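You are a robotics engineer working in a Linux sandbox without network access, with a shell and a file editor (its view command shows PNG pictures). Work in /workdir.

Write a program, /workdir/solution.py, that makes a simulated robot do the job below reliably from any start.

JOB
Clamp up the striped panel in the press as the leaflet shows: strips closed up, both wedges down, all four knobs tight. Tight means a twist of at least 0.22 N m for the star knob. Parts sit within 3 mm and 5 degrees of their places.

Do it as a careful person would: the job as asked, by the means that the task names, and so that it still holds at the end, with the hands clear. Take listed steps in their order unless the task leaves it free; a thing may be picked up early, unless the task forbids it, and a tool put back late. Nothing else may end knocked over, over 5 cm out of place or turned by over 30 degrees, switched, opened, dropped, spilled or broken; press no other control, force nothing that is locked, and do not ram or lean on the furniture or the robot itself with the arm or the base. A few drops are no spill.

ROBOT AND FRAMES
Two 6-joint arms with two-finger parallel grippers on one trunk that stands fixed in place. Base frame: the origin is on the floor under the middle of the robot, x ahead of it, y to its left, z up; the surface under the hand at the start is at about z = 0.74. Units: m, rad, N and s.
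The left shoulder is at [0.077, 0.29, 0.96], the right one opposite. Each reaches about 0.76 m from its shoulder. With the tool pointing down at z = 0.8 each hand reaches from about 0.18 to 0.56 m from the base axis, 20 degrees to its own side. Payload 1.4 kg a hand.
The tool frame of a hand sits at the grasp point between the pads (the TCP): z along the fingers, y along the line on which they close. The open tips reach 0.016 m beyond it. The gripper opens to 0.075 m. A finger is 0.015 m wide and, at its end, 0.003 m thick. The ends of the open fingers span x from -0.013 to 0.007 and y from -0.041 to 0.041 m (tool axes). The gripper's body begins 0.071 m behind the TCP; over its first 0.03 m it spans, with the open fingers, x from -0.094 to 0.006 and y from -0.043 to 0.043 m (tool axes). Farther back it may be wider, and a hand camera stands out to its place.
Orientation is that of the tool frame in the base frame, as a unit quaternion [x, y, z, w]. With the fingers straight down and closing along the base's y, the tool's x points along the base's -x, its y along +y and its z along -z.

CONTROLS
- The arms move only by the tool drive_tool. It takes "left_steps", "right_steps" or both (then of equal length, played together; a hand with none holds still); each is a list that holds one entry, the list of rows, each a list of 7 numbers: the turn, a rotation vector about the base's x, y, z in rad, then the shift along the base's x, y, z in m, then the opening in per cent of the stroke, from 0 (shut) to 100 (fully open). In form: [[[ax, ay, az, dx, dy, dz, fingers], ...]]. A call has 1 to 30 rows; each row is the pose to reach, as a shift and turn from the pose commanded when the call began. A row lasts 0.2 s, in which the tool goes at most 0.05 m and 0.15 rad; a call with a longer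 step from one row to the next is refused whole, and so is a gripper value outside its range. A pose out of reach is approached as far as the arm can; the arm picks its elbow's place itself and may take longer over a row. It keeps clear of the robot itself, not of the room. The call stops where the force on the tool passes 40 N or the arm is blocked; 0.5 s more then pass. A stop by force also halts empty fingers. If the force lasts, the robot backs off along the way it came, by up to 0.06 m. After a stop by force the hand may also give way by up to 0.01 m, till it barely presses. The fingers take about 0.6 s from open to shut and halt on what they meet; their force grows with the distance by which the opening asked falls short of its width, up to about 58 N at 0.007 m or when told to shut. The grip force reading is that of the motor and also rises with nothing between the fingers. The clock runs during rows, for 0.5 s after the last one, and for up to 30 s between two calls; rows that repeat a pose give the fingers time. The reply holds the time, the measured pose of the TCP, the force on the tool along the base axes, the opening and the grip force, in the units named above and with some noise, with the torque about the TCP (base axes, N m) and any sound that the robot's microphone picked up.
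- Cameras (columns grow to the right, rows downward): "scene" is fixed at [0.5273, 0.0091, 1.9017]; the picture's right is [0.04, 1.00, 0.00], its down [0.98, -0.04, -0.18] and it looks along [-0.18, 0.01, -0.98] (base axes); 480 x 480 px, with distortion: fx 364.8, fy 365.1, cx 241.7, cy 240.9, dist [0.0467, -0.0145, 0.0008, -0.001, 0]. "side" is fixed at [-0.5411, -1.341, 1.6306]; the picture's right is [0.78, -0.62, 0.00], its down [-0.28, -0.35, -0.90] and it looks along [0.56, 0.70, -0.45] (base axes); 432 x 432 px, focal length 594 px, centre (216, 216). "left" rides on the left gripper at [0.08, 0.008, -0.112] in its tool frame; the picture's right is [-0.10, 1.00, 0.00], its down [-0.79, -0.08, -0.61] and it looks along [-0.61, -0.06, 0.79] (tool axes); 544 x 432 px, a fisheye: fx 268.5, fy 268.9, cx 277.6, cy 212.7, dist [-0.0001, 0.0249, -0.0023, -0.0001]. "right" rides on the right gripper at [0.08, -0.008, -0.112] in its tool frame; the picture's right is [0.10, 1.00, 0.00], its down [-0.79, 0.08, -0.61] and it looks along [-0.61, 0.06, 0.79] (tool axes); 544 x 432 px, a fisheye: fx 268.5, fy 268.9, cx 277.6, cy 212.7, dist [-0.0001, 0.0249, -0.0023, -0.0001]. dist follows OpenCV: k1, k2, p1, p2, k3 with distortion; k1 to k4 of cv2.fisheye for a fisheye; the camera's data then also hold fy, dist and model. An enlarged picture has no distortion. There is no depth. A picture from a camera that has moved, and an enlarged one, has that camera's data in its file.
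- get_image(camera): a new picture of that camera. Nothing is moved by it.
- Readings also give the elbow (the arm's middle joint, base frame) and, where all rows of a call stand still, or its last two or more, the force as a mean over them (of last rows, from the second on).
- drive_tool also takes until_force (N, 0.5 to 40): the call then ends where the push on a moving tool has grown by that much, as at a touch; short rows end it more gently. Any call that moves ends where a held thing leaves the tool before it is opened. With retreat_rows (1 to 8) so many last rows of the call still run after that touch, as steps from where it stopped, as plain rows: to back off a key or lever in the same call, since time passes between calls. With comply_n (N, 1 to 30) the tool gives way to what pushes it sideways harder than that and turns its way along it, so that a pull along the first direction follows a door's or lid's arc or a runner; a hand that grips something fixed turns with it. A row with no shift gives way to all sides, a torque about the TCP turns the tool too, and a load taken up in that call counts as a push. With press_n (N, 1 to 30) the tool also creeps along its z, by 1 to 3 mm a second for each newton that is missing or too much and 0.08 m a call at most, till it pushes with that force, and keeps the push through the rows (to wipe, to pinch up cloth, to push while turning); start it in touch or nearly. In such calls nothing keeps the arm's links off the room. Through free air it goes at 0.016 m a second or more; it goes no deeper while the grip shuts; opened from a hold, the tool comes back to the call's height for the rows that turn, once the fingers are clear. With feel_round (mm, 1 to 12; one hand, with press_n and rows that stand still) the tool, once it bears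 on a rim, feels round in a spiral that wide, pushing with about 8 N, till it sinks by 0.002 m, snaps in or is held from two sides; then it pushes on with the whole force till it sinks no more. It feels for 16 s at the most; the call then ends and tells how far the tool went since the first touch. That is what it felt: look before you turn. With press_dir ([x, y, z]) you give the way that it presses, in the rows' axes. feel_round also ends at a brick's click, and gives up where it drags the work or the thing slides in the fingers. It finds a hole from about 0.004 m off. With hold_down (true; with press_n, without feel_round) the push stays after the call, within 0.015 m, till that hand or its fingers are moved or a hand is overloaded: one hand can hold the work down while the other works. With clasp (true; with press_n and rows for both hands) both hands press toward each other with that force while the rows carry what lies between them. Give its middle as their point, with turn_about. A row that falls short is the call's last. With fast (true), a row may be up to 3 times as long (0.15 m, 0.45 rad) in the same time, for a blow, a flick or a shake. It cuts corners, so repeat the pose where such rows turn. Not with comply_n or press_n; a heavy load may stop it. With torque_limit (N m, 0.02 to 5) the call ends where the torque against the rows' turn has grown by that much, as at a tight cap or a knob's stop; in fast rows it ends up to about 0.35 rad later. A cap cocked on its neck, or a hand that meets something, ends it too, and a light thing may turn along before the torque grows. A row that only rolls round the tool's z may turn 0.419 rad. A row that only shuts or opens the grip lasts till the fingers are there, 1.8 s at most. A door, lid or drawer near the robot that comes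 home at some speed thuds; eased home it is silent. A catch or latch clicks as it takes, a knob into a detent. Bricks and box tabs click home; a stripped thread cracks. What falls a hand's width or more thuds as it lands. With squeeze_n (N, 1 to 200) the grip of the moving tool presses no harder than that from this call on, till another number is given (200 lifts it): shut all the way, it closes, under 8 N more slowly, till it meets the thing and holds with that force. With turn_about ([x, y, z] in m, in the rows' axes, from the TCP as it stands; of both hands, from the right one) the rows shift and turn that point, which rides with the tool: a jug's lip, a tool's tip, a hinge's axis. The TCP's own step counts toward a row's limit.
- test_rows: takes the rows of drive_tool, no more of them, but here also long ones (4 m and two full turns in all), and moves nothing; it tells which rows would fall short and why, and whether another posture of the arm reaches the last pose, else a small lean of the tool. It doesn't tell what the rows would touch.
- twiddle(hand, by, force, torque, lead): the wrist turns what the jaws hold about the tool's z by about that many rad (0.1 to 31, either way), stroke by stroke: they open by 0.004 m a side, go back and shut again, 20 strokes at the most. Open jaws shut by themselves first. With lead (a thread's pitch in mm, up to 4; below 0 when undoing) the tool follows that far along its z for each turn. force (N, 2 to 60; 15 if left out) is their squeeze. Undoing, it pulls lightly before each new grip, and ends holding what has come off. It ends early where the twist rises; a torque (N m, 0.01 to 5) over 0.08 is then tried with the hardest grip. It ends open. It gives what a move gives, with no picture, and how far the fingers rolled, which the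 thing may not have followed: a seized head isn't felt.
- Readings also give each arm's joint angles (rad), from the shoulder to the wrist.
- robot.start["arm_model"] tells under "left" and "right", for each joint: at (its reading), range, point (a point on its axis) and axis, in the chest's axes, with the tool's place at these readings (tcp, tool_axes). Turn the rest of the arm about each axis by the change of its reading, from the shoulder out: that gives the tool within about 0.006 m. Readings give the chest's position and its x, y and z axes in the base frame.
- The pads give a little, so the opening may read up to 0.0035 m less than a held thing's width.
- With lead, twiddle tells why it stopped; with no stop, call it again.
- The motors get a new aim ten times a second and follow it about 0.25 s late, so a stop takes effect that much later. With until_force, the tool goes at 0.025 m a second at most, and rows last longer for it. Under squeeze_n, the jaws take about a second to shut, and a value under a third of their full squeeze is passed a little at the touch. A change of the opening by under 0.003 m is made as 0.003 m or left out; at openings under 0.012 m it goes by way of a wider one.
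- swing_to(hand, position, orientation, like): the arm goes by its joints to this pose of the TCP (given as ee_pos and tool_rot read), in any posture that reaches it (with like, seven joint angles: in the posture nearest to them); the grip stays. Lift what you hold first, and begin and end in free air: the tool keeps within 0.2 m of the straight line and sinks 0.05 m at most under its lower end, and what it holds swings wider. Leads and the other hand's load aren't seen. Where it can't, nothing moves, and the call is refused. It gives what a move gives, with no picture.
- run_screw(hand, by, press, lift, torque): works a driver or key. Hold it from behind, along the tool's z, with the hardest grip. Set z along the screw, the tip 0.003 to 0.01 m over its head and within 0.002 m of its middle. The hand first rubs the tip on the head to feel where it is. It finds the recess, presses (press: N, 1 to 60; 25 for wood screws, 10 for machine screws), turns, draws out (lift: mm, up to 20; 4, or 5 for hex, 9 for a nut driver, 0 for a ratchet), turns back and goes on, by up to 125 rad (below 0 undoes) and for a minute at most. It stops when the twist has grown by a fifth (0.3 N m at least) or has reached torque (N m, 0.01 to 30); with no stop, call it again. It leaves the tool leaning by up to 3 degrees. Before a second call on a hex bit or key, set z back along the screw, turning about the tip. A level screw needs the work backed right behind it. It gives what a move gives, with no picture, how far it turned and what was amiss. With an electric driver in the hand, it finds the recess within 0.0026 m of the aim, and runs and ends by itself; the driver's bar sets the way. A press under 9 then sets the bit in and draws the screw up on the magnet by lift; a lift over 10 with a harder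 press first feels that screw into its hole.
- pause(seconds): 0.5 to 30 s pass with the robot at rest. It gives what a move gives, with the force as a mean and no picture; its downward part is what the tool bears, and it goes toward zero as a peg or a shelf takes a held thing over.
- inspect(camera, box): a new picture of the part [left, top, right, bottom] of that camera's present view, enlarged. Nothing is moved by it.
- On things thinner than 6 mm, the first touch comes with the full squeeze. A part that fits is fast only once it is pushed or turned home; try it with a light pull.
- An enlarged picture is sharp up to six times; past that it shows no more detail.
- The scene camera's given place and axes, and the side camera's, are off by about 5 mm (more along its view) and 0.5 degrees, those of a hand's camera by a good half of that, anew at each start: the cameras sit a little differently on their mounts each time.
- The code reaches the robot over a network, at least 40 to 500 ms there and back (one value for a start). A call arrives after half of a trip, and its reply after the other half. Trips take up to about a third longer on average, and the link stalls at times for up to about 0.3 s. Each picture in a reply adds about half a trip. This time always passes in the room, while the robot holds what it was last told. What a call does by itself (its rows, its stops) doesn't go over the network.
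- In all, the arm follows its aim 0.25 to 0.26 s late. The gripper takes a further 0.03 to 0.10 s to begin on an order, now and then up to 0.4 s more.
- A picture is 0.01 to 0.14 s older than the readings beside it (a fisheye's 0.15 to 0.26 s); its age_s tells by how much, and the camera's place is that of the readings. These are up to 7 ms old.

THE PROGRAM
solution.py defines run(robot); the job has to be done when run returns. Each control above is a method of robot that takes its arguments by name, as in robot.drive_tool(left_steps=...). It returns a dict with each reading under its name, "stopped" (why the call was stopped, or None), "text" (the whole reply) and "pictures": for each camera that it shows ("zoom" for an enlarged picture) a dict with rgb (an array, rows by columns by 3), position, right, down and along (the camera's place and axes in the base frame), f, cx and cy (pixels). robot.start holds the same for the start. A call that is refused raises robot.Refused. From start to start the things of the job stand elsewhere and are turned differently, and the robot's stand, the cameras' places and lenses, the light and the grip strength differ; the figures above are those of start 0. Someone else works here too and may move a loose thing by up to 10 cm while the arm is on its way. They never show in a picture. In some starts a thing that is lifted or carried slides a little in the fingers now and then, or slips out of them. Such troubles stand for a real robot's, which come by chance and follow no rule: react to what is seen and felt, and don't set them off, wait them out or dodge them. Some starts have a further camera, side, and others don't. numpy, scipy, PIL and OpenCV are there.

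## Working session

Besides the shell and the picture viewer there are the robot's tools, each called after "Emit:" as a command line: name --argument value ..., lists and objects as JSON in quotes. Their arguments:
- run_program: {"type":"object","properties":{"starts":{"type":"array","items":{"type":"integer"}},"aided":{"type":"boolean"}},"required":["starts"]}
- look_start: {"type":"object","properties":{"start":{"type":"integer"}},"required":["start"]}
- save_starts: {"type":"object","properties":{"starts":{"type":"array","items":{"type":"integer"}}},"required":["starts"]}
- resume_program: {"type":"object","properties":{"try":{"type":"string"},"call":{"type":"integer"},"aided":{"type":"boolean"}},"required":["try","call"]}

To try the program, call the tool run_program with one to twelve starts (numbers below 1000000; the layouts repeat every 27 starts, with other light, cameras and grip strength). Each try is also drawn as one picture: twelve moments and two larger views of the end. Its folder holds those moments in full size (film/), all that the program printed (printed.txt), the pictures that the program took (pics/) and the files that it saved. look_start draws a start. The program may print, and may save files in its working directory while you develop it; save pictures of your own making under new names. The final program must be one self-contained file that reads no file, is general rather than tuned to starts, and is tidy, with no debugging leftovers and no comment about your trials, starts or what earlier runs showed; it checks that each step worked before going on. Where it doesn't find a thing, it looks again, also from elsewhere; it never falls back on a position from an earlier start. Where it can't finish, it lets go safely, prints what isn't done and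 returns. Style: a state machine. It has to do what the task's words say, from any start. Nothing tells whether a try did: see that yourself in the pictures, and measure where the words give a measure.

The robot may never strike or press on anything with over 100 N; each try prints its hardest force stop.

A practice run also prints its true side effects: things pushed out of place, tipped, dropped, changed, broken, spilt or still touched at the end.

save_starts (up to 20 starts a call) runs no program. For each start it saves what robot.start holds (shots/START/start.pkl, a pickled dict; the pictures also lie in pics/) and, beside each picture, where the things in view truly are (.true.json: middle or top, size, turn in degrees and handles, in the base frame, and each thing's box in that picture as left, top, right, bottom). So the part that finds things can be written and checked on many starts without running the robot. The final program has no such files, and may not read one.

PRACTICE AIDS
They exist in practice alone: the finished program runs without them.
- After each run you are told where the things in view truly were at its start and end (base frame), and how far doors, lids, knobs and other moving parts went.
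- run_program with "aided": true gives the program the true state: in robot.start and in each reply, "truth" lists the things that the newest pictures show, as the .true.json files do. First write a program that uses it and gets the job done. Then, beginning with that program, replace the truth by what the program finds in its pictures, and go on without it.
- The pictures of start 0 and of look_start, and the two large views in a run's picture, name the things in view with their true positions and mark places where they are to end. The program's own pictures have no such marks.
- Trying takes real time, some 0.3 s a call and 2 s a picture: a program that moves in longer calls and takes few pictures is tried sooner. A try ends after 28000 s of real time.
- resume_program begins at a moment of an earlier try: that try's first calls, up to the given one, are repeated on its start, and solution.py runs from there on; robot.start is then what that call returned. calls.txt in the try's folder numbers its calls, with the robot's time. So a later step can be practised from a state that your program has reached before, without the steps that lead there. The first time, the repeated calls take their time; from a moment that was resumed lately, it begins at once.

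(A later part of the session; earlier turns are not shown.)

```bash
cd /workdir; wc -l src/*.py; cat src/h_job.py
```

```text
   338 src/a_base.py
    68 src/b_kin.py
   193 src/c_fit.py
   258 src/d_hand.py
     8 src/e_dev.py
   300 src/e_survey.py
   588 src/f_cell.py
   383 src/h_job.py
   166 src/k_run.py
  2302 total


# ---------------------------------------------------------------- the steps of the job

# From the fence toward the robot: each strip's kind, the width of its top and its turn (a wide ash has its groove at -y).
PANEL = [("wide ash", 0.036, -1), ("narrow walnut", 0.020, -1), ("narrow ash", 0.026, -1), ("wide walnut", 0.028, -1),
         ("narrow ash", 0.026, -1), ("narrow walnut", 0.020, -1), ("wide ash", 0.036, 1)]
STRIP_X = FENCE_X - np.cumsum([width for _, width, _ in PANEL]) + [width / 2 for _, width, _ in PANEL]
PANEL_END_X = FENCE_X - sum(width for _, width, _ in PANEL)
# How far short of its place each strip is left until the wedges go in, and by how much more it may be.
SHORT = [(0.008, 0.004)] * 4 + [(0.007, 0.002), (0.0043, 0.0012), (0.0024, 0.0007)]
WEDGE_X, WEDGE_DOWN, WEDGE_SLOPE, WEDGE_OPEN = -0.0984, 0.0228, 0.007 / 0.045, 0.044
BLOCK_X, BLOCK_TOP = -0.1085, 0.047
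THREAD_START, LEAD = 0.0772, 0.00125 / (2 * np.pi)
KNOB_GRIP, KNOB_OPEN, TURN_STEP = np.array([0, 0, 0.0155]), 0.052, 0.125
FREE_RUN, TIGHT = 34.0, 0.37


class Press(Cell):
    """The things that can be done at the press, each checked through a hand's camera."""

    def __init__(self, robot):
        super().__init__(robot)
        self.placed = []

    def spare(self, kind):
        """The parts of that kind that may be used next: one that was left lying in the press goes before all others."""
        things = [thing for thing in self.things if thing.kind == kind and thing not in self.placed]
        return [thing for thing in things if thing.off_bench] or things

    def in_press(self, kind):
        return [thing for thing in self.placed if thing.kind.endswith(kind)]

    def handiest(self):
        return sorted(self.hands, key=lambda hand: hand.parked)

    @staticmethod
    def sits(thing, goal, shift, turn):
        """Whether the thing's top lies that near to where it belongs, along and about the goal's axes."""
        top = Pose(thing.shape.high[2] * Z)
        off = top.twist_to(goal.inv @ thing.pose @ top)
        note("SITS", thing.kind, np.round(off * 1e3, 1).tolist())  #D
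        return np.all(np.abs(off) <= np.r_[shift, turn])

    def accept(self, thing, goal, shift, turn):
        if not self.sits(thing, goal, shift, turn):
            raise Trouble(f"the {thing.kind} does not sit right")
        self.placed.append(thing)

    def calibrate(self, hand):
        """Find the fingers in the camera's picture, then look at the press from three sides."""
        hand.find_fingers()
        for heading, lean, x, y in ((-0.5, 0.3, -0.03, 0.06), (0.3, 0.6, 0.0, 0.0), (-1.4, 0.45, -0.07, 0.05)):
            pose = pad_pose(self.press.pose((x, y * hand.side, 0.16)), heading * hand.side, lean)
            if hand.solve(pose) is not None:
                self.travel(hand, pose)
                self.look(hand)

    def misplaced(self):
        """Look over the finished work from both sides, and name the parts that are off their places."""
        press, off = self.press.pose, set()
        for hand in self.handiest():
            stands = (pad_pose(press((x, 0.07 * hand.side, 0.13)), -0.5 * hand.side, lean) for x in (-0.06, -0.09) for lean in (0.45, 0.3, 0.6))
            tool = next((tool for tool in stands if self.reaches(hand, tool)), None)
            if tool is None:
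                continue
            self.travel(hand, tool)
            wedge = self.in_press("wedge")[hand.side > 0]
            with suppress(Trouble):
                self.sight_wedge(hand, wedge, 0.002)
            if not self.sits(wedge, self.wedge_place(hand.side), [0.003, 0.003, 0.004], [0.09] * 3):
                off.add(wedge.kind)
            off |= {thing.kind for thing, item in self.look(hand)[1].items() if thing in self.placed and item.seen > 50 and item.agree < 0.3}
        return sorted(off)

    # ---- strips

    def lay_strip(self, k):
        """Lay the strip on the runners, short of its place: its near end goes in first, against the side rail."""
        kind, _, way = PANEL[k]
        x = min(STRIP_X[k] - (0.017 if k == len(PANEL) - 1 else 0.025), -0.04)
        hand, goal = self.fetch(self.spare(kind), self.press.pose @ Pose.flat(x, 0, RUNNER_TOP, way * np.pi / 2))
        strip = hand.held
        near = unit(((goal @ hand.grasp.inv).R[:, 0]) * [1, 1, 0])
        dipped = goal.nudged(np.r_[0.002 * Z, 0.07 * np.cross(Z, near)], goal.p + 0.068 * near)
        above = dipped.shifted(0.022 * Z - 0.004 * near)
        for push in (0.003, 0.005, 0.007):
            self.hover(hand, above)
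            poses = [dipped.shifted(-0.004 * near), dipped.shifted(push * near), dipped.shifted(push * near), goal.shifted(push * near)]
            hand.move(*[pose @ hand.grasp.inv for pose in poses], step=0.004, learn=0)
            if (hand.tool @ hand.grasp).p[2] < goal.p[2] + 0.008:
                break
            note("RELAY")  #D
            hand.move(above @ hand.grasp.inv, learn=0)
        else:
            raise Trouble("a strip does not go down between the rails")
        self.release(hand, 0.006)
        strip.pose = goal
        self.rise(hand, 0.04)
        self.measure(hand, strip, lying(0.002, 0.01))
        self.accept(strip, goal, [0.008, 0.01, 0.003], [0.12, 0.03, 0.08])

    def get_behind(self, k):
        """Bring both fingertips over the runners behind the strip; gives the hand, its pose there and with the strip home."""
        strip, press = self.placed[k], self.press.pose
        point = np.array([STRIP_X[k] - PANEL[k][1] / 2 - 0.012, 0, RUNNER_TOP + 0.0135])
        stands = ((hand, press @ pad_pose(point, 0, lean)) for lean in (0.35, 0.5, 0.62) for hand in self.handiest())
        hand, home = next(((hand, home) for hand, home in stands if self.reaches(hand, home.shifted(0.01 * X))), (None, None))
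        if hand is None:
            raise Trouble("no hand reaches the fence")
        back = STRIP_X[k] - strip.shape.high[1] - press.inv(strip.pose(strip.shape.corners))[:, 0].min()
        start = home.shifted(-(max(back, 0) + 0.008) * press.R[:, 0])
        hand.opening = 0.05
        self.travel(hand, start.shifted(0.03 * Z))
        return hand, start, home

    def strip_place(self, k, short=0.0):
        press = self.press.pose
        return press @ Pose.flat(STRIP_X[k] - short, 0, RUNNER_TOP, np.sign(wrap(self.placed[k].pose.yaw - press.yaw)) * np.pi / 2)

    def sight_strips(self, hand, k, short):
        """Measure the strip, which should lie about that far short of its place and have pushed on those ahead."""
        for j, strip in enumerate(self.placed[:k + 1]):
            strip.pose = self.strip_place(j, short if j == k else min(short, self.slack(j).mean()))
        self.measure(hand, strip, lying(0.003, 0.01))
        note("strip", k, "short", short * 1e3, "slack", self.slack(k) * 1e3, np.array([self.slack(j).mean() for j in range(k)]) * 1e3)  #D
        return self.slack(k)

    def close_strip(self, k):
        """Push the strip onto those ahead in short strokes; the panel's last way to the fence is left to the wedges."""
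        hand, start, home = self.get_behind(k)
        self.measure(hand, self.placed[k], loose(0.0015, [0.02, 0.015, 0.01]))
        if not self.sits(self.placed[k], self.strip_place(k, self.slack(k).mean()), [0.004, 0.003, 0.0035], [0.15, 0.025, 0.08]):
            return False
        hand.move(start)
        ahead, (short, leeway) = self.press.pose.R[:, 0], SHORT[k]
        aim, drag = home.shifted(-(short + 0.002) * ahead), 0.4 * sum(strip.weight for strip in self.placed[:k])
        for _ in range(12):
            hand.move(aim, step=0.006, force=np.r_[drag * ahead, 0, 0, 0], learn=0)
            felt = max((home.p - hand.tool.p) @ ahead, 0)
            hand.move(aim.shifted(-0.012 * ahead), step=0.012, learn=0)
            right, left = self.sight_strips(hand, k, felt)
            if max(right, left) < short + leeway:
                break
            skew_by = np.clip((right - left) / (2 * SLOT_Y), -0.015, 0.015)
            aim = aim.nudged(0.8 * np.r_[max((right + left) / 2 - short, 0) * ahead, skew_by * Z], aim(PAD))
        self.rise(hand, 0.04)
        return self.sight_strips(hand, k, (right + left) / 2).max() < short + leeway + 0.001

    def slack(self, k):
        """How far the strip lies short of its place, at the right and at the left wedge."""
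        ends = self.press.pose.inv(self.placed[k].pose(np.outer([-1, 1], SLOT_Y * X)))
        return STRIP_X[k] - ends[np.argsort(ends[:, 1]), 0]

    # ---- wedges

    def wedge_place(self, side, above=0.0):
        """A wedge's pose against its block, that far above its place."""
        return self.press.pose @ Pose((WEDGE_X - WEDGE_SLOPE * above, side * SLOT_Y, WEDGE_DOWN + above))

    def wedge_height(self, wedge):
        return wedge.pose(wedge.shape.high * Z)[2] - wedge.shape.high[2] - BENCH - WEDGE_DOWN

    def sight_wedge(self, hand, wedge, doubt):
        """Measure how far the wedge stands above its place."""
        spread = loose([0.0002, 0.001, doubt], [0.015, 0.003, 0.004])
        spread[:3, 2] -= WEDGE_SLOPE * doubt * self.press.pose.R[:, 0]
        self.measure(hand, wedge, spread, hand.box_round(wedge.middle, 180))
        return self.wedge_height(wedge)

    def set_wedge(self, side):
        """Hang the wedge's thin end into the middle of its slot and let it slide down."""
        hand, _ = self.fetch(self.spare("wedge"), self.wedge_place(side, 0.016))
        wedge = hand.held
        slack = np.clip(self.slack(len(PANEL) - 1)[int(side > 0)], 0, 0.004)
        entry = self.press.pose @ Pose(((BLOCK_X + PANEL_END_X - slack) / 2 - 0.0035, side * SLOT_Y, PANEL_TOP + 0.004))
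        self.hover(hand, entry.shifted(0.012 * Z), CLOSE)
        drift = np.zeros(3)
        for attempt in range(10):
            aim = entry.shifted(-drift)
            if attempt:
                hand.move(aim.shifted(0.012 * Z) @ hand.grasp.inv, step=0.006, learn=0)
            hand.move(aim @ hand.grasp.inv, step=0.004, learn=0)
            self.look(hand, zoom=CLOSE)
            miss = ((hand.tool @ hand.grasp).p - entry.p) * [1, 1, 0]
            drift += 0.6 * miss
            note("  wedge miss", miss * 1e3, (hand.tool @ hand.grasp).twist_to(entry)[2:] * 1e3)  #D
            if np.abs(miss).max() < 0.0008 + 0.0002 * attempt:
                hand.move(aim.shifted(-0.014 * Z) @ hand.grasp.inv, step=0.004, learn=0)
                self.look(hand, zoom=CLOSE)
                note("  wedge in", self.press.pose.inv((hand.tool @ hand.grasp).p) * 1e3)  #D
                if (hand.tool @ hand.grasp).p[2] < BENCH + BLOCK_TOP - 0.003:
                    break
        else:
            raise Trouble("a wedge does not enter its slot")
        self.release(hand, 0.008)
        wedge.pose, wedge.settled = self.wedge_place(side, 0.005), True
        for attempt in range(5):
            self.rise(hand, 0.025)
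            place = self.wedge_place(side, self.sight_wedge(hand, wedge, 0.004))
            if self.sits(wedge, place, [0.003, 0.0014, 0.003], [0.04, 0.1, 0.06]) or attempt == 4:
                break
            hand = self.straighten(wedge, place)
            wedge.pose = place
        self.accept(wedge, place, [0.003, 0.003, 0.003], [0.08, 0.1, 0.08])

    def straighten(self, wedge, place):
        """Shut the fingers on a loose wedge's flanks, which brings it into line with them, and let go; gives the hand."""
        stands = ((hand, place @ pad_pose(0.042 * Z, 0, lean)) for hand in self.handiest() for lean in LEANS[:6])
        hand, tool = next(((hand, tool) for hand, tool in stands
                           if self.reaches(hand, tool) and self.clearance(tool, WEDGE_OPEN, ignore=[wedge]) > 0.001), (None, None))
        if hand is None:
            raise Trouble("no hand can straighten a wedge")
        hand.opening = WEDGE_OPEN
        self.travel(hand, tool.shifted(0.022 * Z))
        self.look(hand)
        hand.move(tool.shifted(0.008 * Z))
        hand.arrive(tool, tool.shifted(0.008 * Z))
        hand.set_opening(0)
        hand.set_opening(WEDGE_OPEN)
        return hand

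    def tap_wedge(self, wedge, height):
        """Tap the wedge down with the fingertips, a little deeper each time, until it stands no higher than that."""
        top = wedge.pose((0.001, 0, 0.045))
        poses = [Pose(top, tool_axes(heading, lean)) @ Pose((0, 0, -0.0155)) for lean in (0.45, 0.3, 0.15, 0) for heading in (0, -0.4, 0.4)]
        hand, tool = next(((hand, tool) for tool in poses for hand in self.handiest()
                           if self.reaches(hand, tool) and hand.can_push(tool, np.r_[-15 * Z, 0, 0, 0])), (None, None))
        if hand is None:
            raise Trouble("no hand can tap a wedge")
        hand.opening = 0.016
        self.travel(hand, tool.shifted(0.016 * Z))
        first = now = self.sight_wedge(hand, wedge, 0.003)
        depth = -0.001
        while now > height:
            if depth > first - now + 0.04:
                raise Trouble("a wedge does not go down")
            hand.move(tool.shifted(-depth * Z), tool.shifted(-depth * Z), tool.shifted((0.016 + now - first) * Z), step=0.008, learn=0)
            before, now = now, self.sight_wedge(hand, wedge, 0.0015)
            note("  tap", depth * 1e3, "->", now * 1e3, self.press.pose.inv(wedge.pose.p)[:2] * 1e3)  #D
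            depth += np.clip(0.3 * now, 0.0007, 0.002) * (1 if before - now < 0.002 else 0.5)
        self.rise(hand, 0.02)

    def settle_panel(self):
        """With the wedges down, the strips lie at their places for good."""
        for k, strip in enumerate(self.placed[:len(PANEL)]):
            strip.pose, strip.settled = self.strip_place(k, 0.0007), True

    # ---- bars and knobs

    def slip_over_studs(self, hand, on_top, holes):
        """Lower the held thing's holes over the studs; if it stays on top, lift it and try a little to one side."""
        def sunk():
            return (on_top(holes) - (hand.tool @ hand.grasp)(holes))[:, 2].min()

        self.hover(hand, on_top.shifted(0.012 * Z), CLOSE)
        drift = np.zeros(3)
        for attempt in range(16):
            wanted = on_top.shifted(min(attempt // 2, 5) * 0.0002 * RANDOM.normal(size=3) * [1, 1, 0])
            aim = wanted.shifted(-drift)
            hand.move(*[aim.shifted(h * Z) @ hand.grasp.inv for h in (0.004, -0.009)], step=0.003, learn=0)
            drift += 0.35 * ((hand.tool @ hand.grasp).p - wanted.p) * [1, 1, 0]
            note("  sunk", sunk() * 1e3, hand.force)  #D
            if sunk() > 0.0035:
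                self.look(hand, zoom=CLOSE)
                note("  seen", sunk() * 1e3)  #D
                if sunk() > 0.004:
                    return
            hand.move(aim.shifted(0.012 * Z) @ hand.grasp.inv, step=0.004, learn=0)
            self.look(hand, zoom=CLOSE)
        raise Trouble(f"the {hand.held.kind} does not go over the stud")

    def set_bar(self, side):
        hand, goal = self.fetch(self.spare("bar"), self.press.pose @ Pose.flat(0, side * STUD_Y, PANEL_TOP))
        bar = hand.held
        self.slip_over_studs(hand, goal.shifted((STUD_TOP - PANEL_TOP) * Z), np.outer([-1, 1], STUD_X * X))
        hand.move(goal.shifted(0.003 * Z) @ hand.grasp.inv, step=0.004, learn=0)
        self.release(hand, 0.008)
        bar.pose = goal
        self.rise(hand, 0.04)
        self.measure(hand, bar, loose([0.001, 0.001, 0.003], [0.02, 0.02, 0.005]))
        self.accept(bar, goal, [0.004, 0.003, 0.005], [0.1, 0.04, 0.03])
        bar.pose, bar.settled = goal, True

    def start_knob(self, stud):
        hand, goal = self.fetch(self.spare("knob"), self.press.pose @ Pose(stud + THREAD_START * Z))
        knob = hand.held
        self.slip_over_studs(hand, goal.shifted((STUD_TOP - THREAD_START) * Z), np.zeros((1, 3)))
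        hand.follow([hand.q], learn=0)
        self.release(hand, 0.012)
        knob.pose = Pose.flat(*goal.p, knob.pose.yaw)
        self.rise(hand, 0.03)
        self.measure(hand, knob, loose([0.0007, 0.0007, 0.002], [0.02, 0.02, 0.3]), CLOSE)
        self.accept(knob, Pose.flat(*goal.p, knob.pose.yaw), [0.003, 0.003, 0.0035], [0.12, 0.12, 1])
        knob.pose, knob.stud, knob.settled = Pose.flat(*goal.p, knob.pose.yaw), goal.p, True

    def widest_stroke(self, knob):
        """The hand, its lean and its longest clockwise run of headings round the knob."""
        point = np.r_[knob.stud[:2], BENCH + BAR_TOP] + KNOB_GRIP

        def elbow(hand, tool):
            """The elbow's bend at that pose, or 0 where the hand does not fit."""
            q = hand.solve(tool, 0.03)
            fits = (q is not None and hand.solve(tool.shifted(0.02 * Z), 0.02) is not None and hand.trunk_gap(q) > 0.008
                    and self.clearance(tool, KNOB_OPEN, ignore=[knob], beyond=0.006) > 0.004)
            return q[2] if fits else 0

        options = []
        for hand in self.hands:
            headings = bearing(hand.side, point) + np.arange(15, -16, -1) * TURN_STEP
            for lean in LEANS:
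                bends = np.array([elbow(hand, pad_pose(point, heading, lean)) for heading in headings])
                for least, worth in ((0.75, 1), (0.6, 0.65), (0.45, 0.3)):
                    ends = np.flatnonzero(np.diff(np.r_[0, bends > least, 0])).reshape(-1, 2)
                    worth *= (1 - 0.4 * abs(lean)) * (1 - 0.1 * hand.parked)
                    options += [((b - a - 1) * worth, hand, lean, headings[a:b]) for a, b in ends if b - a > 2]
        if not options:
            raise Trouble("no hand can turn a knob")
        note("STROKES", [(round(o[0], 1), o[1].name, o[2], len(o[3])) for o in sorted(options, key=lambda o: -o[0])[:2]])  #D
        return max(options, key=lambda option: option[0])[1:]

    def sight_knob(self, hand, knob, tool):
        """Look at the knob from over the tool's pose; gives how much higher it stands than its turns have brought it."""
        counted = knob.pose = Pose.flat(*knob.stud[:2], max(knob.stud[2] - knob.turned * LEAD, BENCH + BAR_TOP), knob.pose.yaw)
        for height in (0.02, 0.035):
            self.travel(hand, self.raised(hand, tool, height) or tool.shifted(0.02 * Z))
            if self.look(hand, {knob: np.diag([0, 0, 0.0015, 0, 0, 0.3])[:, [2, 5]]}, CLOSE)[1][knob].found:
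                break
        behind = knob.pose.p[2] - counted.p[2]
        note("knob turned", knob.turned, "seen higher by", behind * 1e3, height)  #D
        knob.pose = Pose.flat(*counted.p, knob.pose.yaw)
        return behind

    def twist_knob(self, hand, knob, tools):
        """Turn the gripped knob through the tool's poses and give the twist, in N m, that is felt at the end."""
        path, before = [hand.solve(tool, -0.04) for tool in tools], hand.tool
        try:
            hand.follow(path + path[-1:] * 3, force=np.r_[-2 * Z, 0, 0, 0], ramp=min(len(path), 2), learn=0)
        finally:
            turned = -np.unwrap([0] + [before.twist_to(tool)[5] for tool in tools[:-1] + [hand.tool]])[-1]
            knob.turned, knob.pose = knob.turned + turned, knob.pose.nudged(np.r_[0, 0, 0, 0, 0, -turned])
            knob.pose.p[2] = max(knob.stud[2] - knob.turned * LEAD, BENCH + BAR_TOP)
        return (hand.moment + np.cross(hand.tool.p - knob.pose.p, hand.force))[2]

    def screw(self, knob, until=np.inf):
        """Turn the knob in strokes until it has made that many rad or is tight; small steps near its seat."""
        hand, lean, headings = self.widest_stroke(knob)

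        def tools(headings):
            return [pad_pose(knob.pose(KNOB_GRIP), heading, lean) for heading in headings]

        def swing(first, last):
            run = headings[min(first, last):max(first, last) + 1][::1 if last > first else -1]
            path = [hand.solve(tool, -0.04) for tool in tools(run)]
            hand.follow(path + path[-1:] * 3, learn=0)

        at, tight, hand.opening = len(headings) // 2, 0, KNOB_OPEN
        middle, = tools([headings[at]])
        self.sight_knob(hand, knob, middle)
        hand.move(middle.shifted(0.008 * Z), step=0.005)
        hand.arrive(middle, middle.shifted(0.008 * Z))
        while knob.turned < min(until, 2 * FREE_RUN) and tight < 2:
            swing(at, 0)
            hand.set_opening(0)
            if abs(hand.width - KNOB_WIDTH + 0.0015) > 0.005:
                raise Trouble("the fingers missed a knob")
            at = 0
            while at + 1 < len(headings) and knob.turned < until and tight < 2:
                free = (FREE_RUN - knob.turned) / TURN_STEP if knob.twist < 0.15 else 0
                steps = int(max(free + 1, 3 if knob.twist < 0.15 else 2 if knob.twist < TIGHT else 1))
                felt = self.twist_knob(hand, knob, tools(headings[at + 1:at + 1 + steps]))
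                if free > 0:
                    knob.drag.append(felt)
                at, knob.twist = min(at + steps, len(headings) - 1), felt - np.clip(np.median(knob.drag), 0, 0.15)
                tight = tight + 1 + (knob.twist >= 1.5 * TIGHT) if knob.twist >= TIGHT else 0
                note("  twist", round(knob.turned, 2), round(felt, 2), round(knob.twist, 2), hand.force)  #D
            hand.set_opening(KNOB_OPEN)
        swing(at, len(headings) // 2)
        behind = self.sight_knob(hand, knob, tools([headings[len(headings) // 2]])[0])
        if behind > 0.003:
            knob.turned = max(knob.turned - behind / LEAD, 0)
            raise Trouble("a knob does not come down")
        return tight >= 2
```

```bash
cd /workdir; cat src/k_run.py; cat freeze.sh final.sh; cat tmp/halt.txt
```

```text
# ---------------------------------------------------------------- the state machine

class State(Enum):
    SURVEY = auto()
    CALIBRATE = auto()
    SEARCH = auto()
    LAY_STRIP = auto()
    CLOSE_STRIP = auto()
    SET_WEDGE = auto()
    DRIVE_WEDGES = auto()
    SET_BAR = auto()
    START_KNOB = auto()
    RUN_DOWN = auto()
    TIGHTEN = auto()
    CHECK = auto()
    RECOVER = auto()
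    GIVE_UP = auto()
    END = auto()


STUDS = [np.array([e * STUD_X, s * STUD_Y, 0]) for e in (1, -1) for s in (-1, 1)]
ORDER = [kind for kind, _, _ in PANEL] + ["wedge"] * 2 + ["bar"] * 2 + ["knob"] * 4
# After so many troubles in a row the job is given up; after so many misses a part counts as lost.
PATIENCE, LOST = 10, 2


class Job(Press):
    def __init__(self, robot):
        super().__init__(robot)
        self.uncalibrated, self.closed, self.driven, self.tight = list(self.hands), 0, False, []
        self.troubles, self.last_seen = [], {}

    def steps_left(self):
        """The states whose work is not yet done, in their order, each with what is lacking."""
        strips, knobs = len(self.in_press("ash") + self.in_press("walnut")), self.in_press("knob")
        steps = [(self.uncalibrated, State.CALIBRATE, "finding the hands"),
                 (self.closed < strips, State.CLOSE_STRIP, "closing up the strips"),
                 (len(knobs) < 4 and not self.spare(ORDER[len(self.placed)]), State.SEARCH, "finding the next part"),
                 (strips < len(PANEL), State.LAY_STRIP, "laying the strips"),
                 (len(self.in_press("wedge")) < 2, State.SET_WEDGE, "setting the wedges"),
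                 (not self.driven, State.DRIVE_WEDGES, "pushing the wedges down"),
                 (len(self.in_press("bar")) < 2, State.SET_BAR, "laying the bars"),
                 (len(knobs) < 4, State.START_KNOB, "putting on the knobs"),
                 (any(knob.turned < FREE_RUN and knob.twist < TIGHT for knob in knobs), State.RUN_DOWN, "running the knobs down"),
                 (len(self.tight) < 8, State.TIGHTEN, "tightening the knobs"),
                 (True, State.CHECK, "the last check")]
        return {state: work for due, state, work in steps if due}

    def on_survey(self):
        for hand in self.hands:
            if self.press is None:
                hand.park()
            self.retire(hand)
        if self.press is None:
            self.press = self.survey.find_press()
        else:
            self.survey.photograph(self.press)
        loose_before = [thing for thing in self.things if thing.weight and thing not in self.placed]
        self.survey.doubted += [thing.place for thing in loose_before if thing.misses or thing.examined]
        kept = self.placed + [thing for thing in loose_before if thing.off_bench and thing.misses < LOST]
        self.things = [self.press] + kept + self.survey.find_loose(self.press, kept)
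        for thing in loose_before:
            if all(other.kind != thing.kind or np.linalg.norm(other.place - thing.place) > 0.02 for other in self.things):
                self.last_seen[thing.kind] = thing.place
        note("SURVEY", [(t.kind, round(getattr(t, "quality", 0), 1)) for t in self.things if t not in kept])  #D
        note("MISSING", [kind for kind in COUNT if sum(thing.kind == kind for thing in self.things) < COUNT[kind]], "TOPPLED" * any(t.weight and t.toppled for t in self.things))  #D

    def on_search(self):
        """Look again for the part that is needed next: from above, and then through the hands."""
        kind = ORDER[len(self.placed)]
        self.on_survey()
        if not self.spare(kind):
            self.search(kind, self.last_seen.get(kind, self.press.pose.p))

    def on_calibrate(self):
        self.calibrate(self.uncalibrated[0])
        self.uncalibrated.pop(0)

    def on_lay_strip(self):
        self.lay_strip(self.closed)

    def on_close_strip(self):
        if not self.close_strip(self.closed):
            self.placed.pop()
            raise Trouble("a strip does not close up")
        self.closed += 1

    def on_set_wedge(self):
        self.set_wedge((-1, 1)[len(self.in_press("wedge"))])

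    def on_drive_wedges(self):
        for height in (0.005, 0.001):
            for wedge in self.in_press("wedge"):
                if self.wedge_height(wedge) > height:
                    self.tap_wedge(wedge, height)
        self.settle_panel()
        self.driven = True

    def on_set_bar(self):
        self.set_bar((-1, 1)[len(self.in_press("bar"))])

    def on_start_knob(self):
        self.start_knob(STUDS[len(self.in_press("knob"))])

    def on_run_down(self):
        self.screw(next(knob for knob in self.in_press("knob")[::-1] if knob.turned < FREE_RUN and knob.twist < TIGHT), FREE_RUN)

    def on_tighten(self):
        """Go round the knobs twice, since each one shifts the load on its partner."""
        knob = self.in_press("knob")[len(self.tight) % 4]
        if not self.screw(knob):
            raise Trouble("a knob does not get tight")
        self.tight.append(knob)

    def on_check(self):
        off = self.misplaced()
        for hand in self.hands:
            self.retire(hand)
        twists = ", ".join(f"{knob.twist:.2f}" for knob in self.in_press("knob"))
        print("not done: out of place is a " + " and a ".join(off) if off else f"done: strips closed up, wedges down, knobs tight at {twists} N m")
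        return State.END

    def let_go(self):
        """Put down what is still held, and free the fingers."""
        for hand in self.hands:
            if hand.held and hand.width > EMPTY:
                self.rise(hand, BENCH + 0.12 - hand.tool.p[2])
                self.put_aside(hand)
            if hand.held:
                hand.held.misses, hand.held = LOST, None
            if hand.opening < hand.width:
                hand.set_opening(hand.width + 0.012)

    def on_recover(self):
        print(f"recovering: {self.troubles[-1]}")
        self.let_go()
        return State.SURVEY

    def on_give_up(self):
        print(f"not done: {', '.join(self.steps_left().values())} ({self.troubles[-1]})")
        self.let_go()
        for hand in self.hands:
            self.retire(hand)
        return State.END

    def run(self, state=State.SURVEY):
        while state is not State.END:
            note("STATE", state.name, getattr(self.robot, "n", 0), getattr(self.robot, "last", {}).get("clock"))  #D
            DEV.hook(self, state)  #D
            try:
                before, after = state, getattr(self, "on_" + state.name.lower())()
                state = after or next(iter(self.steps_left()))
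                if before not in (State.SURVEY, State.SEARCH, State.RECOVER):
                    self.troubles = []
            except Trouble as trouble:
                note("TROUBLE", trouble)  #D
                self.troubles.append(trouble)
                if state is State.GIVE_UP:
                    return
                state = State.RECOVER if len(self.troubles) < PATIENCE else State.GIVE_UP


def run(robot):
    Job(robot).run()
#!/bin/bash
cd /workdir; ./build.sh; cp core.py frozen/core.py; cp tmp/main_dev.py solution.py
#!/bin/bash
cd /workdir; python mkfinal.py && cp final.py solution.py
```

```bash
cd /workdir; ls tmp/*.py | tr '\n' ' '; for d in runs/061_start41[2-7]; do echo "== $d"; grep -E "strip 6 short|wedge miss|wedge in|SITS wedge|  tap|TRUTH" $d/notes.txt | awk '/strip 6 short/{f=1} f' | sed -E 's/(TRUTH [A-Z_]*).*(we\[[^]]*\]).*(we\[[^]]*\]).*/\1 \2 \3/' | cut -c1-170 | awk '!s[$0]++' | head -40; done
```

```text
tmp/a1.py tmp/a2.py tmp/a3.py tmp/a4.py tmp/a5.py tmp/a6.py tmp/a7.py tmp/a8.py tmp/a9.py tmp/b1.py tmp/b2.py tmp/b3.py tmp/b4.py tmp/b5.py tmp/b6.py tmp/c1.py tmp/c2.py tmp/exp_top.py tmp/f1.py tmp/f2.py tmp/f3.py tmp/f4.py tmp/f5.py tmp/f6.py tmp/f7.py tmp/final_v7.py tmp/fit1.py tmp/fit2.py tmp/fit3.py tmp/g1.py tmp/g2.py tmp/k1.py tmp/k2.py tmp/k3.py tmp/k4.py tmp/k5.py tmp/k6.py tmp/k7.py tmp/k8.py tmp/k9.py tmp/lead.py tmp/lf.py tmp/lf2.py tmp/lf3.py tmp/main_blind.py tmp/main_dev.py tmp/main_drop.py tmp/main_exp.py tmp/off.py tmp/p1.py tmp/p2.py tmp/p3.py tmp/p4.py tmp/p5.py tmp/p6.py tmp/p7.py tmp/p8.py tmp/r1.py tmp/s1.py tmp/s2.py tmp/s3.py tmp/s4.py tmp/s5.py tmp/s6.py tmp/s7.py tmp/s8.py tmp/sub.py tmp/sumrun.py tmp/t1.py tmp/w1.py tmp/w2.py tmp/w3.py == runs/061_start412
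strip 6 short 3.4742 slack [4.12 3.6 ] [3.47 3.32 3.58 3.56 3.66 3.66]
strip 6 short 1.8778 slack [3.18 2.86] [1.88 1.95 2.31 2.44 2.55 2.72]
strip 6 short 2.7471 slack [2.15 2.43] [2.01 1.87 2.29 2.36 2.39 2.35]
strip 6 short 2.2898 slack [2.13 2.46] [2.2  2.11 2.32 2.24 2.27 2.24]
  wedge miss [ 0.38 -2.51 -0.  ] [ 1.18  5.49 -0.15  2.66]
  wedge miss [0.76 2.69 0.  ] [-0.92  0.02 -3.8   0.37]
  wedge miss [-2.02 -0.82  0.  ] [-0.05  0.12 -0.49  1.55]
  wedge miss [-0.21 -0.84 -0.  ] [ 1.48  1.75 -0.52 -1.  ]
  wedge in [-100.92  -99.18   39.02]
  wedge miss [ 0.32 -0.18 -0.  ] [ 1.01  3.26 -4.47 -5.01]
  wedge in [-101.03 -100.81   38.72]
SITS wedge [-0.1, -1.5, 0.0, 15.0, -0.4, -0.2]
SITS wedge [-0.1, 0.3, 0.0, -8.5, -1.0, 1.4]
  wedge miss [-0.48 -1.65 -0.  ] [ 2.88  4.3  -3.64 -2.36]
  wedge miss [-0.23  3.24  0.  ] [-2.38 -5.6   3.03 -3.13]
  wedge miss [ 1.19 -0.35  0.  ] [-1.35 -0.99  2.41  0.1 ]
  wedge in [-100.76   98.07   39.7 ]
SITS wedge [-0.2, -2.9, -0.0, 24.5, -0.0, 3.7]
SITS wedge [-0.1, -0.9, 0.0, -1.5, -1.0, 1.5]
TRUTH  we[-98,-100,43] we[-98,99,46]
TRUTH  we[-98,-100,43] we[-98,99,45]
SITS wedge [-0.2, -1.0, 0.3, 5.2, -1.9, 2.2]
SITS wedge [0.1, -0.4, -1.7, 11.0, -1.8, 1.3]
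== runs/061_start413
strip 6 short 2.1126 slack [3.45 1.66] [2.72 2.15 2.21 2.4  2.46 2.63]
strip 6 short 1.3737 slack [3.04 1.26] [1.98 1.44 1.45 1.69 1.87 2.17]
strip 6 short 2.1492 slack [3.12 1.19] [2.21 1.75 1.86 1.93 2.17 2.15]
  wedge miss [-1.83 -1.21 -0.  ] [ 2.19  3.21 -5.28 -1.29]
  wedge miss [ 0.62  0.85 -0.  ] [ 0.59 -1.75 -3.38  0.34]
  wedge in [-100.96  -99.34   40.58]
SITS wedge [0.0, 2.1, 0.0, -24.8, 0.3, 0.8]
SITS wedge [-0.1, 0.4, 0.0, -16.3, -0.9, -0.5]
  wedge miss [-0.72 -0.59 -0.  ] [ 1.55  0.64  5.55 -1.43]
  wedge in [-100.26  100.35   40.37]
SITS wedge [-0.4, 1.5, 0.0, -54.2, -2.8, -7.5]
SITS wedge [-0.1, 0.4, 0.0, -12.6, -0.2, 0.3]
TRUTH  we[-98,100,43] we[-99,-100,54]
  tap -1.0 -> 7.9612 [-100.04 -100.89]
  tap 1.0 -> 6.5302 [ -99.74 -100.68]
  tap 2.9591 -> 4.9501 [ -99.43 -100.57]
  tap -1.0 -> 3.2352 [ -99.06 -100.35]
  tap -0.0294 -> 2.1649 [ -98.88 -100.21]
  tap 0.6706 -> 1.5394 [ -98.79 -100.16]
  tap 1.3706 -> 0.8687 [ -98.69 -100.06]
TRUTH  we[-98,100,43] we[-98,-99,45]
TRUTH  we[-98,100,42] we[-98,-99,44]
SITS wedge [0.3, -0.0, -2.4, -13.5, -0.9, 0.2]
SITS wedge [-0.3, 0.5, 0.3, -7.8, -8.3, -1.9]
== runs/061_start414
strip 6 short 2.6004 slack [3.61 2.92] [2.44 2.56 2.84 2.88 2.94 3.04]
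strip 6 short 1.7559 slack [2.55 2.1 ] [1.76 1.74 1.97 1.95 2.02 2.13]
strip 6 short 2.3271 slack [2.7  2.18] [2.11 2.11 2.25 2.27 2.39 2.34]
  wedge miss [-1.8  -1.85 -0.  ] [ 3.63  9.61 -7.09  3.19]
  wedge miss [-1.11  0.53 -0.  ] [ 3.37  6.51 -9.21 -5.28]
  wedge miss [ 0.06 -0.49 -0.  ] [  2.2    6.85 -11.18   3.24]
  wedge in [-100.87  -99.97   37.9 ]
SITS wedge [0.7, 1.4, 0.0, -39.3, 10.3, -0.9]
SITS wedge [-0.1, 0.0, 0.0, -8.2, -0.6, 0.1]
  wedge miss [-3.65 -2.13 -0.  ] [  0.56   7.11 -29.71  -1.85]
  wedge miss [2.38 2.68 0.  ] [-0.43 -3.12 -4.78  2.89]
  wedge miss [ 0.11 -0.59 -0.  ] [0.68 2.25 0.68 3.42]
  wedge in [-101.37   99.86   39.39]
SITS wedge [-0.1, 0.2, 0.0, -7.2, -0.4, 0.6]
TRUTH  we[-99,100,50] we[-99,-100,53]
  tap -1.0 -> 5.6794 [ -99.43 -100.74]
  tap -0.1481 -> 5.1123 [ -99.39 -100.91]
  tap 1.3856 -> 4.6531 [ -99.36 -100.81]
  tap -1.0 -> 2.7289 [ -99.12 -100.89]
  tap -0.1813 -> 4.1956 [ -99.32 -100.93]
  tap 1.0773 -> 1.5909 [ -99.06 -100.47]
  tap 1.4273 -> 0.2486 [ -98.88 -100.55]
  tap -1.0 -> 2.3604 [-98.91  99.68]
  tap -0.2919 -> 2.3059 [-98.99  99.9 ]
  tap 0.4081 -> 2.9604 [-99.38 100.03]
  tap 1.2962 -> 2.575 [-99.37  99.84]
  tap 2.0687 -> 3.2828 [-99.47  99.61]
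  tap 3.0535 -> 1.5702 [-99.21  99.54]
  tap 3.7535 -> 0.799 [-99.08  99.44]
TRUTH  we[-98,99,43] we[-98,-100,44]
TRUTH  we[-98,99,42] we[-98,-100,43]
SITS wedge [-0.3, -0.8, -0.9, 1.5, -5.2, 2.0]
SITS wedge [0.2, -0.4, -2.2, -7.3, -5.1, 1.8]
== runs/061_start415
strip 6 short 3.5767 slack [3.76 4.3 ] [3.88 3.45 3.58 3.63 3.87 3.93]
strip 6 short 3.7092 slack [3.67 3.73] [3.97 3.41 3.54 3.56 3.66 3.67]
strip 6 short 2.3374 slack [2.92 2.95] [2.59 2.19 2.35 2.41 2.64 2.73]
strip 6 short 2.9359 slack [3.21 2.94] [2.89 2.61 2.78 2.82 3.01 3.01]
  wedge miss [-0.07  1.35  0.  ] [-0.6  -4.85  1.34 -2.64]
  wedge miss [-0.43 -1.07 -0.  ] [ 0.35  2.26 -3.57  1.82]
  wedge miss [-0.22 -0.96 -0.  ] [ 1.26  0.52  0.21 -0.09]
  wedge in [-101.46  -99.13   40.56]
SITS wedge [-0.1, 1.0, 0.0, 1.6, -0.6, -0.1]
  wedge miss [-0.39 -0.69 -0.  ] [ 0.62 -2.44 -3.73  4.67]
  wedge in [-101.06   99.67   40.54]
SITS wedge [-0.2, -0.4, 0.0, -5.1, -0.7, 0.5]
TRUTH  we[-100,100,56] we[-100,-99,57]
  tap -1.0 -> 11.2264 [-100.42  -99.33]
  tap 1.0 -> 9.8188 [-100.3   -99.29]
  tap 3.0 -> 8.2832 [-100.08  -99.37]
  tap 5.0 -> 7.885 [-100.03  -99.64]
  tap 7.0 -> 4.3852 [-99.49 -99.18]
  tap -1.0 -> 9.1525 [-100.17   99.71]
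  tap 1.0 -> 6.2234 [-99.79  99.44]
  tap 1.9335 -> 6.2615 [-99.77  99.42]
  tap 3.812 -> 4.5171 [-99.45  99.3 ]
  tap -1.0 -> 3.1364 [-99.12 -99.42]
  tap -0.0591 -> 3.1294 [-99.11 -99.42]
  tap 0.8797 -> 2.3992 [-98.97 -99.44]
  tap 1.5995 -> 1.3679 [-98.9  -99.44]
  tap 2.2995 -> 0.6824 [-98.8 -99.5]
  tap -1.0 -> 3.1256 [-99.21  99.27]
  tap -0.0623 -> 1.7708 [-98.96  99.14]
  tap 0.6377 -> 1.5614 [-98.91  99.11]
  tap 1.3377 -> 0.3161 [-98.71  99.04]
TRUTH  we[-98,99,45] we[-98,-99,45]
TRUTH  we[-98,99,44] we[-98,-99,44]
SITS wedge [-0.3, -1.2, -0.1, -5.4, -7.6, 4.5]
SITS wedge [-0.3, 0.3, 0.1, 6.2, -6.0, 1.7]
== runs/061_start416
strip 6 short 3.6217 slack [3.78 3.92] [3.47 3.31 3.47 3.62 3.62 3.73]
strip 6 short 2.5753 slack [3.35 3.74] [2.53 2.63 2.84 3.06 3.17 3.32]
strip 6 short 1.8174 slack [2.57 2.41] [1.71 1.6  1.76 1.95 2.06 2.25]
strip 6 short 2.4905 slack [2.59 2.47] [1.87 1.99 2.15 2.28 2.37 2.43]
  wedge miss [-0.43  0.88 -0.  ] [ 2.24 -2.03  2.1  -0.16]
  wedge miss [0.71 1.18 0.  ] [-0.68 -3.78  2.74 -2.34]
  wedge miss [-0.48 -0.34 -0.  ] [ 1.51 -1.28 -0.24  1.29]
  wedge in [-101.16 -100.72   39.99]
SITS wedge [-0.2, -0.8, 0.0, 48.4, -1.2, -1.6]
SITS wedge [-0.1, -0.9, 0.0, 54.7, -0.6, -1.2]
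SITS wedge [-0.3, -1.0, -0.0, 43.4, -1.6, -0.6]
SITS wedge [-0.2, -0.8, 0.0, 40.0, -0.9, -0.9]
SITS wedge [-0.1, 0.2, 0.0, 6.2, -0.5, -0.8]
  wedge miss [-1.13 -0.14 -0.  ] [ 1.37 -1.45 -7.78 -0.21]
  wedge miss [ 0.12  0.68 -0.  ] [ 1.25 -1.65 -3.38 -0.99]
  wedge in [-100.28   99.91   40.7 ]
SITS wedge [-0.0, -1.5, -0.0, 17.6, -0.1, 0.2]
SITS wedge [-0.2, -0.9, 0.0, 29.4, -1.2, 4.9]
TRUTH  we[-98,-99,43] we[-99,100,54]
  tap -1.0 -> 6.8209 [-99.84 100.81]
  tap 0.0 -> 6.4964 [-99.81 100.76]
  tap 1.9489 -> 5.4335 [-99.59 100.7 ]
  tap 3.579 -> 3.4261 [-99.24 100.41]
  tap -1.0 -> 2.2393 [-99.07 100.25]
  tap -0.3 -> 1.1437 [-98.9  100.13]
  tap 0.4 -> 0.6097 [-98.81  99.96]
TRUTH  we[-98,-99,43] we[-98,99,45]
TRUTH  we[-98,-99,42] we[-98,99,44]
SITS wedge [0.1, -0.6, -0.9, 1.4, -6.2, 2.2]
SITS wedge [0.1, 0.9, -1.9, 11.1, -1.9, 0.3]
== runs/061_start417
strip 6 short 2.1917 slack [2.49 2.52] [2.67 2.1  2.25 2.15 2.19 2.04]
strip 6 short 2.5039 slack [2.28 2.57] [2.73 2.2  2.43 2.16 2.47 2.07]
  wedge miss [-2.17  0.95 -0.  ] [ 1.3   3.15 -3.15  1.55]
  wedge miss [ 1.38 -0.14  0.  ] [-0.46 -0.53 -0.91 -1.95]
  wedge miss [-0.02  0.23 -0.  ] [ 0.32 -3.3   1.32  0.5 ]
  wedge in [-100.95 -100.44   38.16]
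SITS wedge [-0.1, -0.8, 0.0, 12.1, -0.5, -0.7]
  wedge miss [0.88 1.24 0.  ] [-1.67 -5.76 -2.75  1.7 ]
  wedge miss [-1.24 -0.69 -0.  ] [ 0.77 -1.   -0.79 -5.04]
  wedge miss [-1.13 -2.7  -0.  ] [ 2.79  1.72 -1.21 -4.61]
  wedge miss [1.01 0.14 0.  ] [-1.81 -0.53  2.65 -0.97]
  wedge in [-100.36  102.27   40.57]
SITS wedge [-0.3, 1.4, 0.0, 18.1, -3.4, 3.1]
TRUTH  we[-98,-100,47] we[-99,102,51]
  tap -1.0 -> 3.5885 [-99.23 102.74]
  tap -1.0 -> 2.2666 [-99.11 -99.95]
  tap -0.3 -> 0.5994 [-98.84 -99.94]
  tap -1.0 -> 2.2855 [-99.14 102.84]
  tap -0.3 -> 0.7186 [-98.95 102.61]
TRUTH  we[-98,-100,45] we[-98,102,45]
TRUTH  we[-98,-100,44] we[-98,102,44]
SITS wedge [-0.2, 2.2, -0.0, -6.3, -4.1, 1.9]
SITS wedge [-0.2, -0.6, -0.2, 6.6, -4.7, 0.2]
```

```bash
cd /workdir; cat tmp/main_dev.py; cat src/e_dev.py
```

```text
import sys; sys.path.insert(0,'/workdir/frozen'); import core; sys.path.insert(0,'/workdir')
from dev import *
def run(robot):
    f='/workdir/tmp/resume.txt'; DEV.halt=open('/workdir/tmp/halt.txt').read().split(); DEV.report=['DRIVE_WEDGES','SET_BAR','CHECK']
    with suppress(Halt):
        if os.path.exists(f):
            path,*state=open(f).read().split(); os.remove(f); job=restore(robot,path); job.troubles=[]
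            job.run(State[state[0]] if state else next(iter(job.steps_left())))
        else: Job(Counted(robot)).run()
class DEV:  #D
    n = 0  #D
    hook = staticmethod(lambda job, state: None)  #D
    @staticmethod  #D
    def show(m):  #D
        import dev  #D
        DEV.n += 1; note("  pic", DEV.n)  #D
        cv2.imwrite(f"m{DEV.n:03d}.jpg", dev.grid([dev.draw(m, k, 1.5) for k in range(len(m.views))], len(m.views))[..., ::-1], [1, 85])  #D
```

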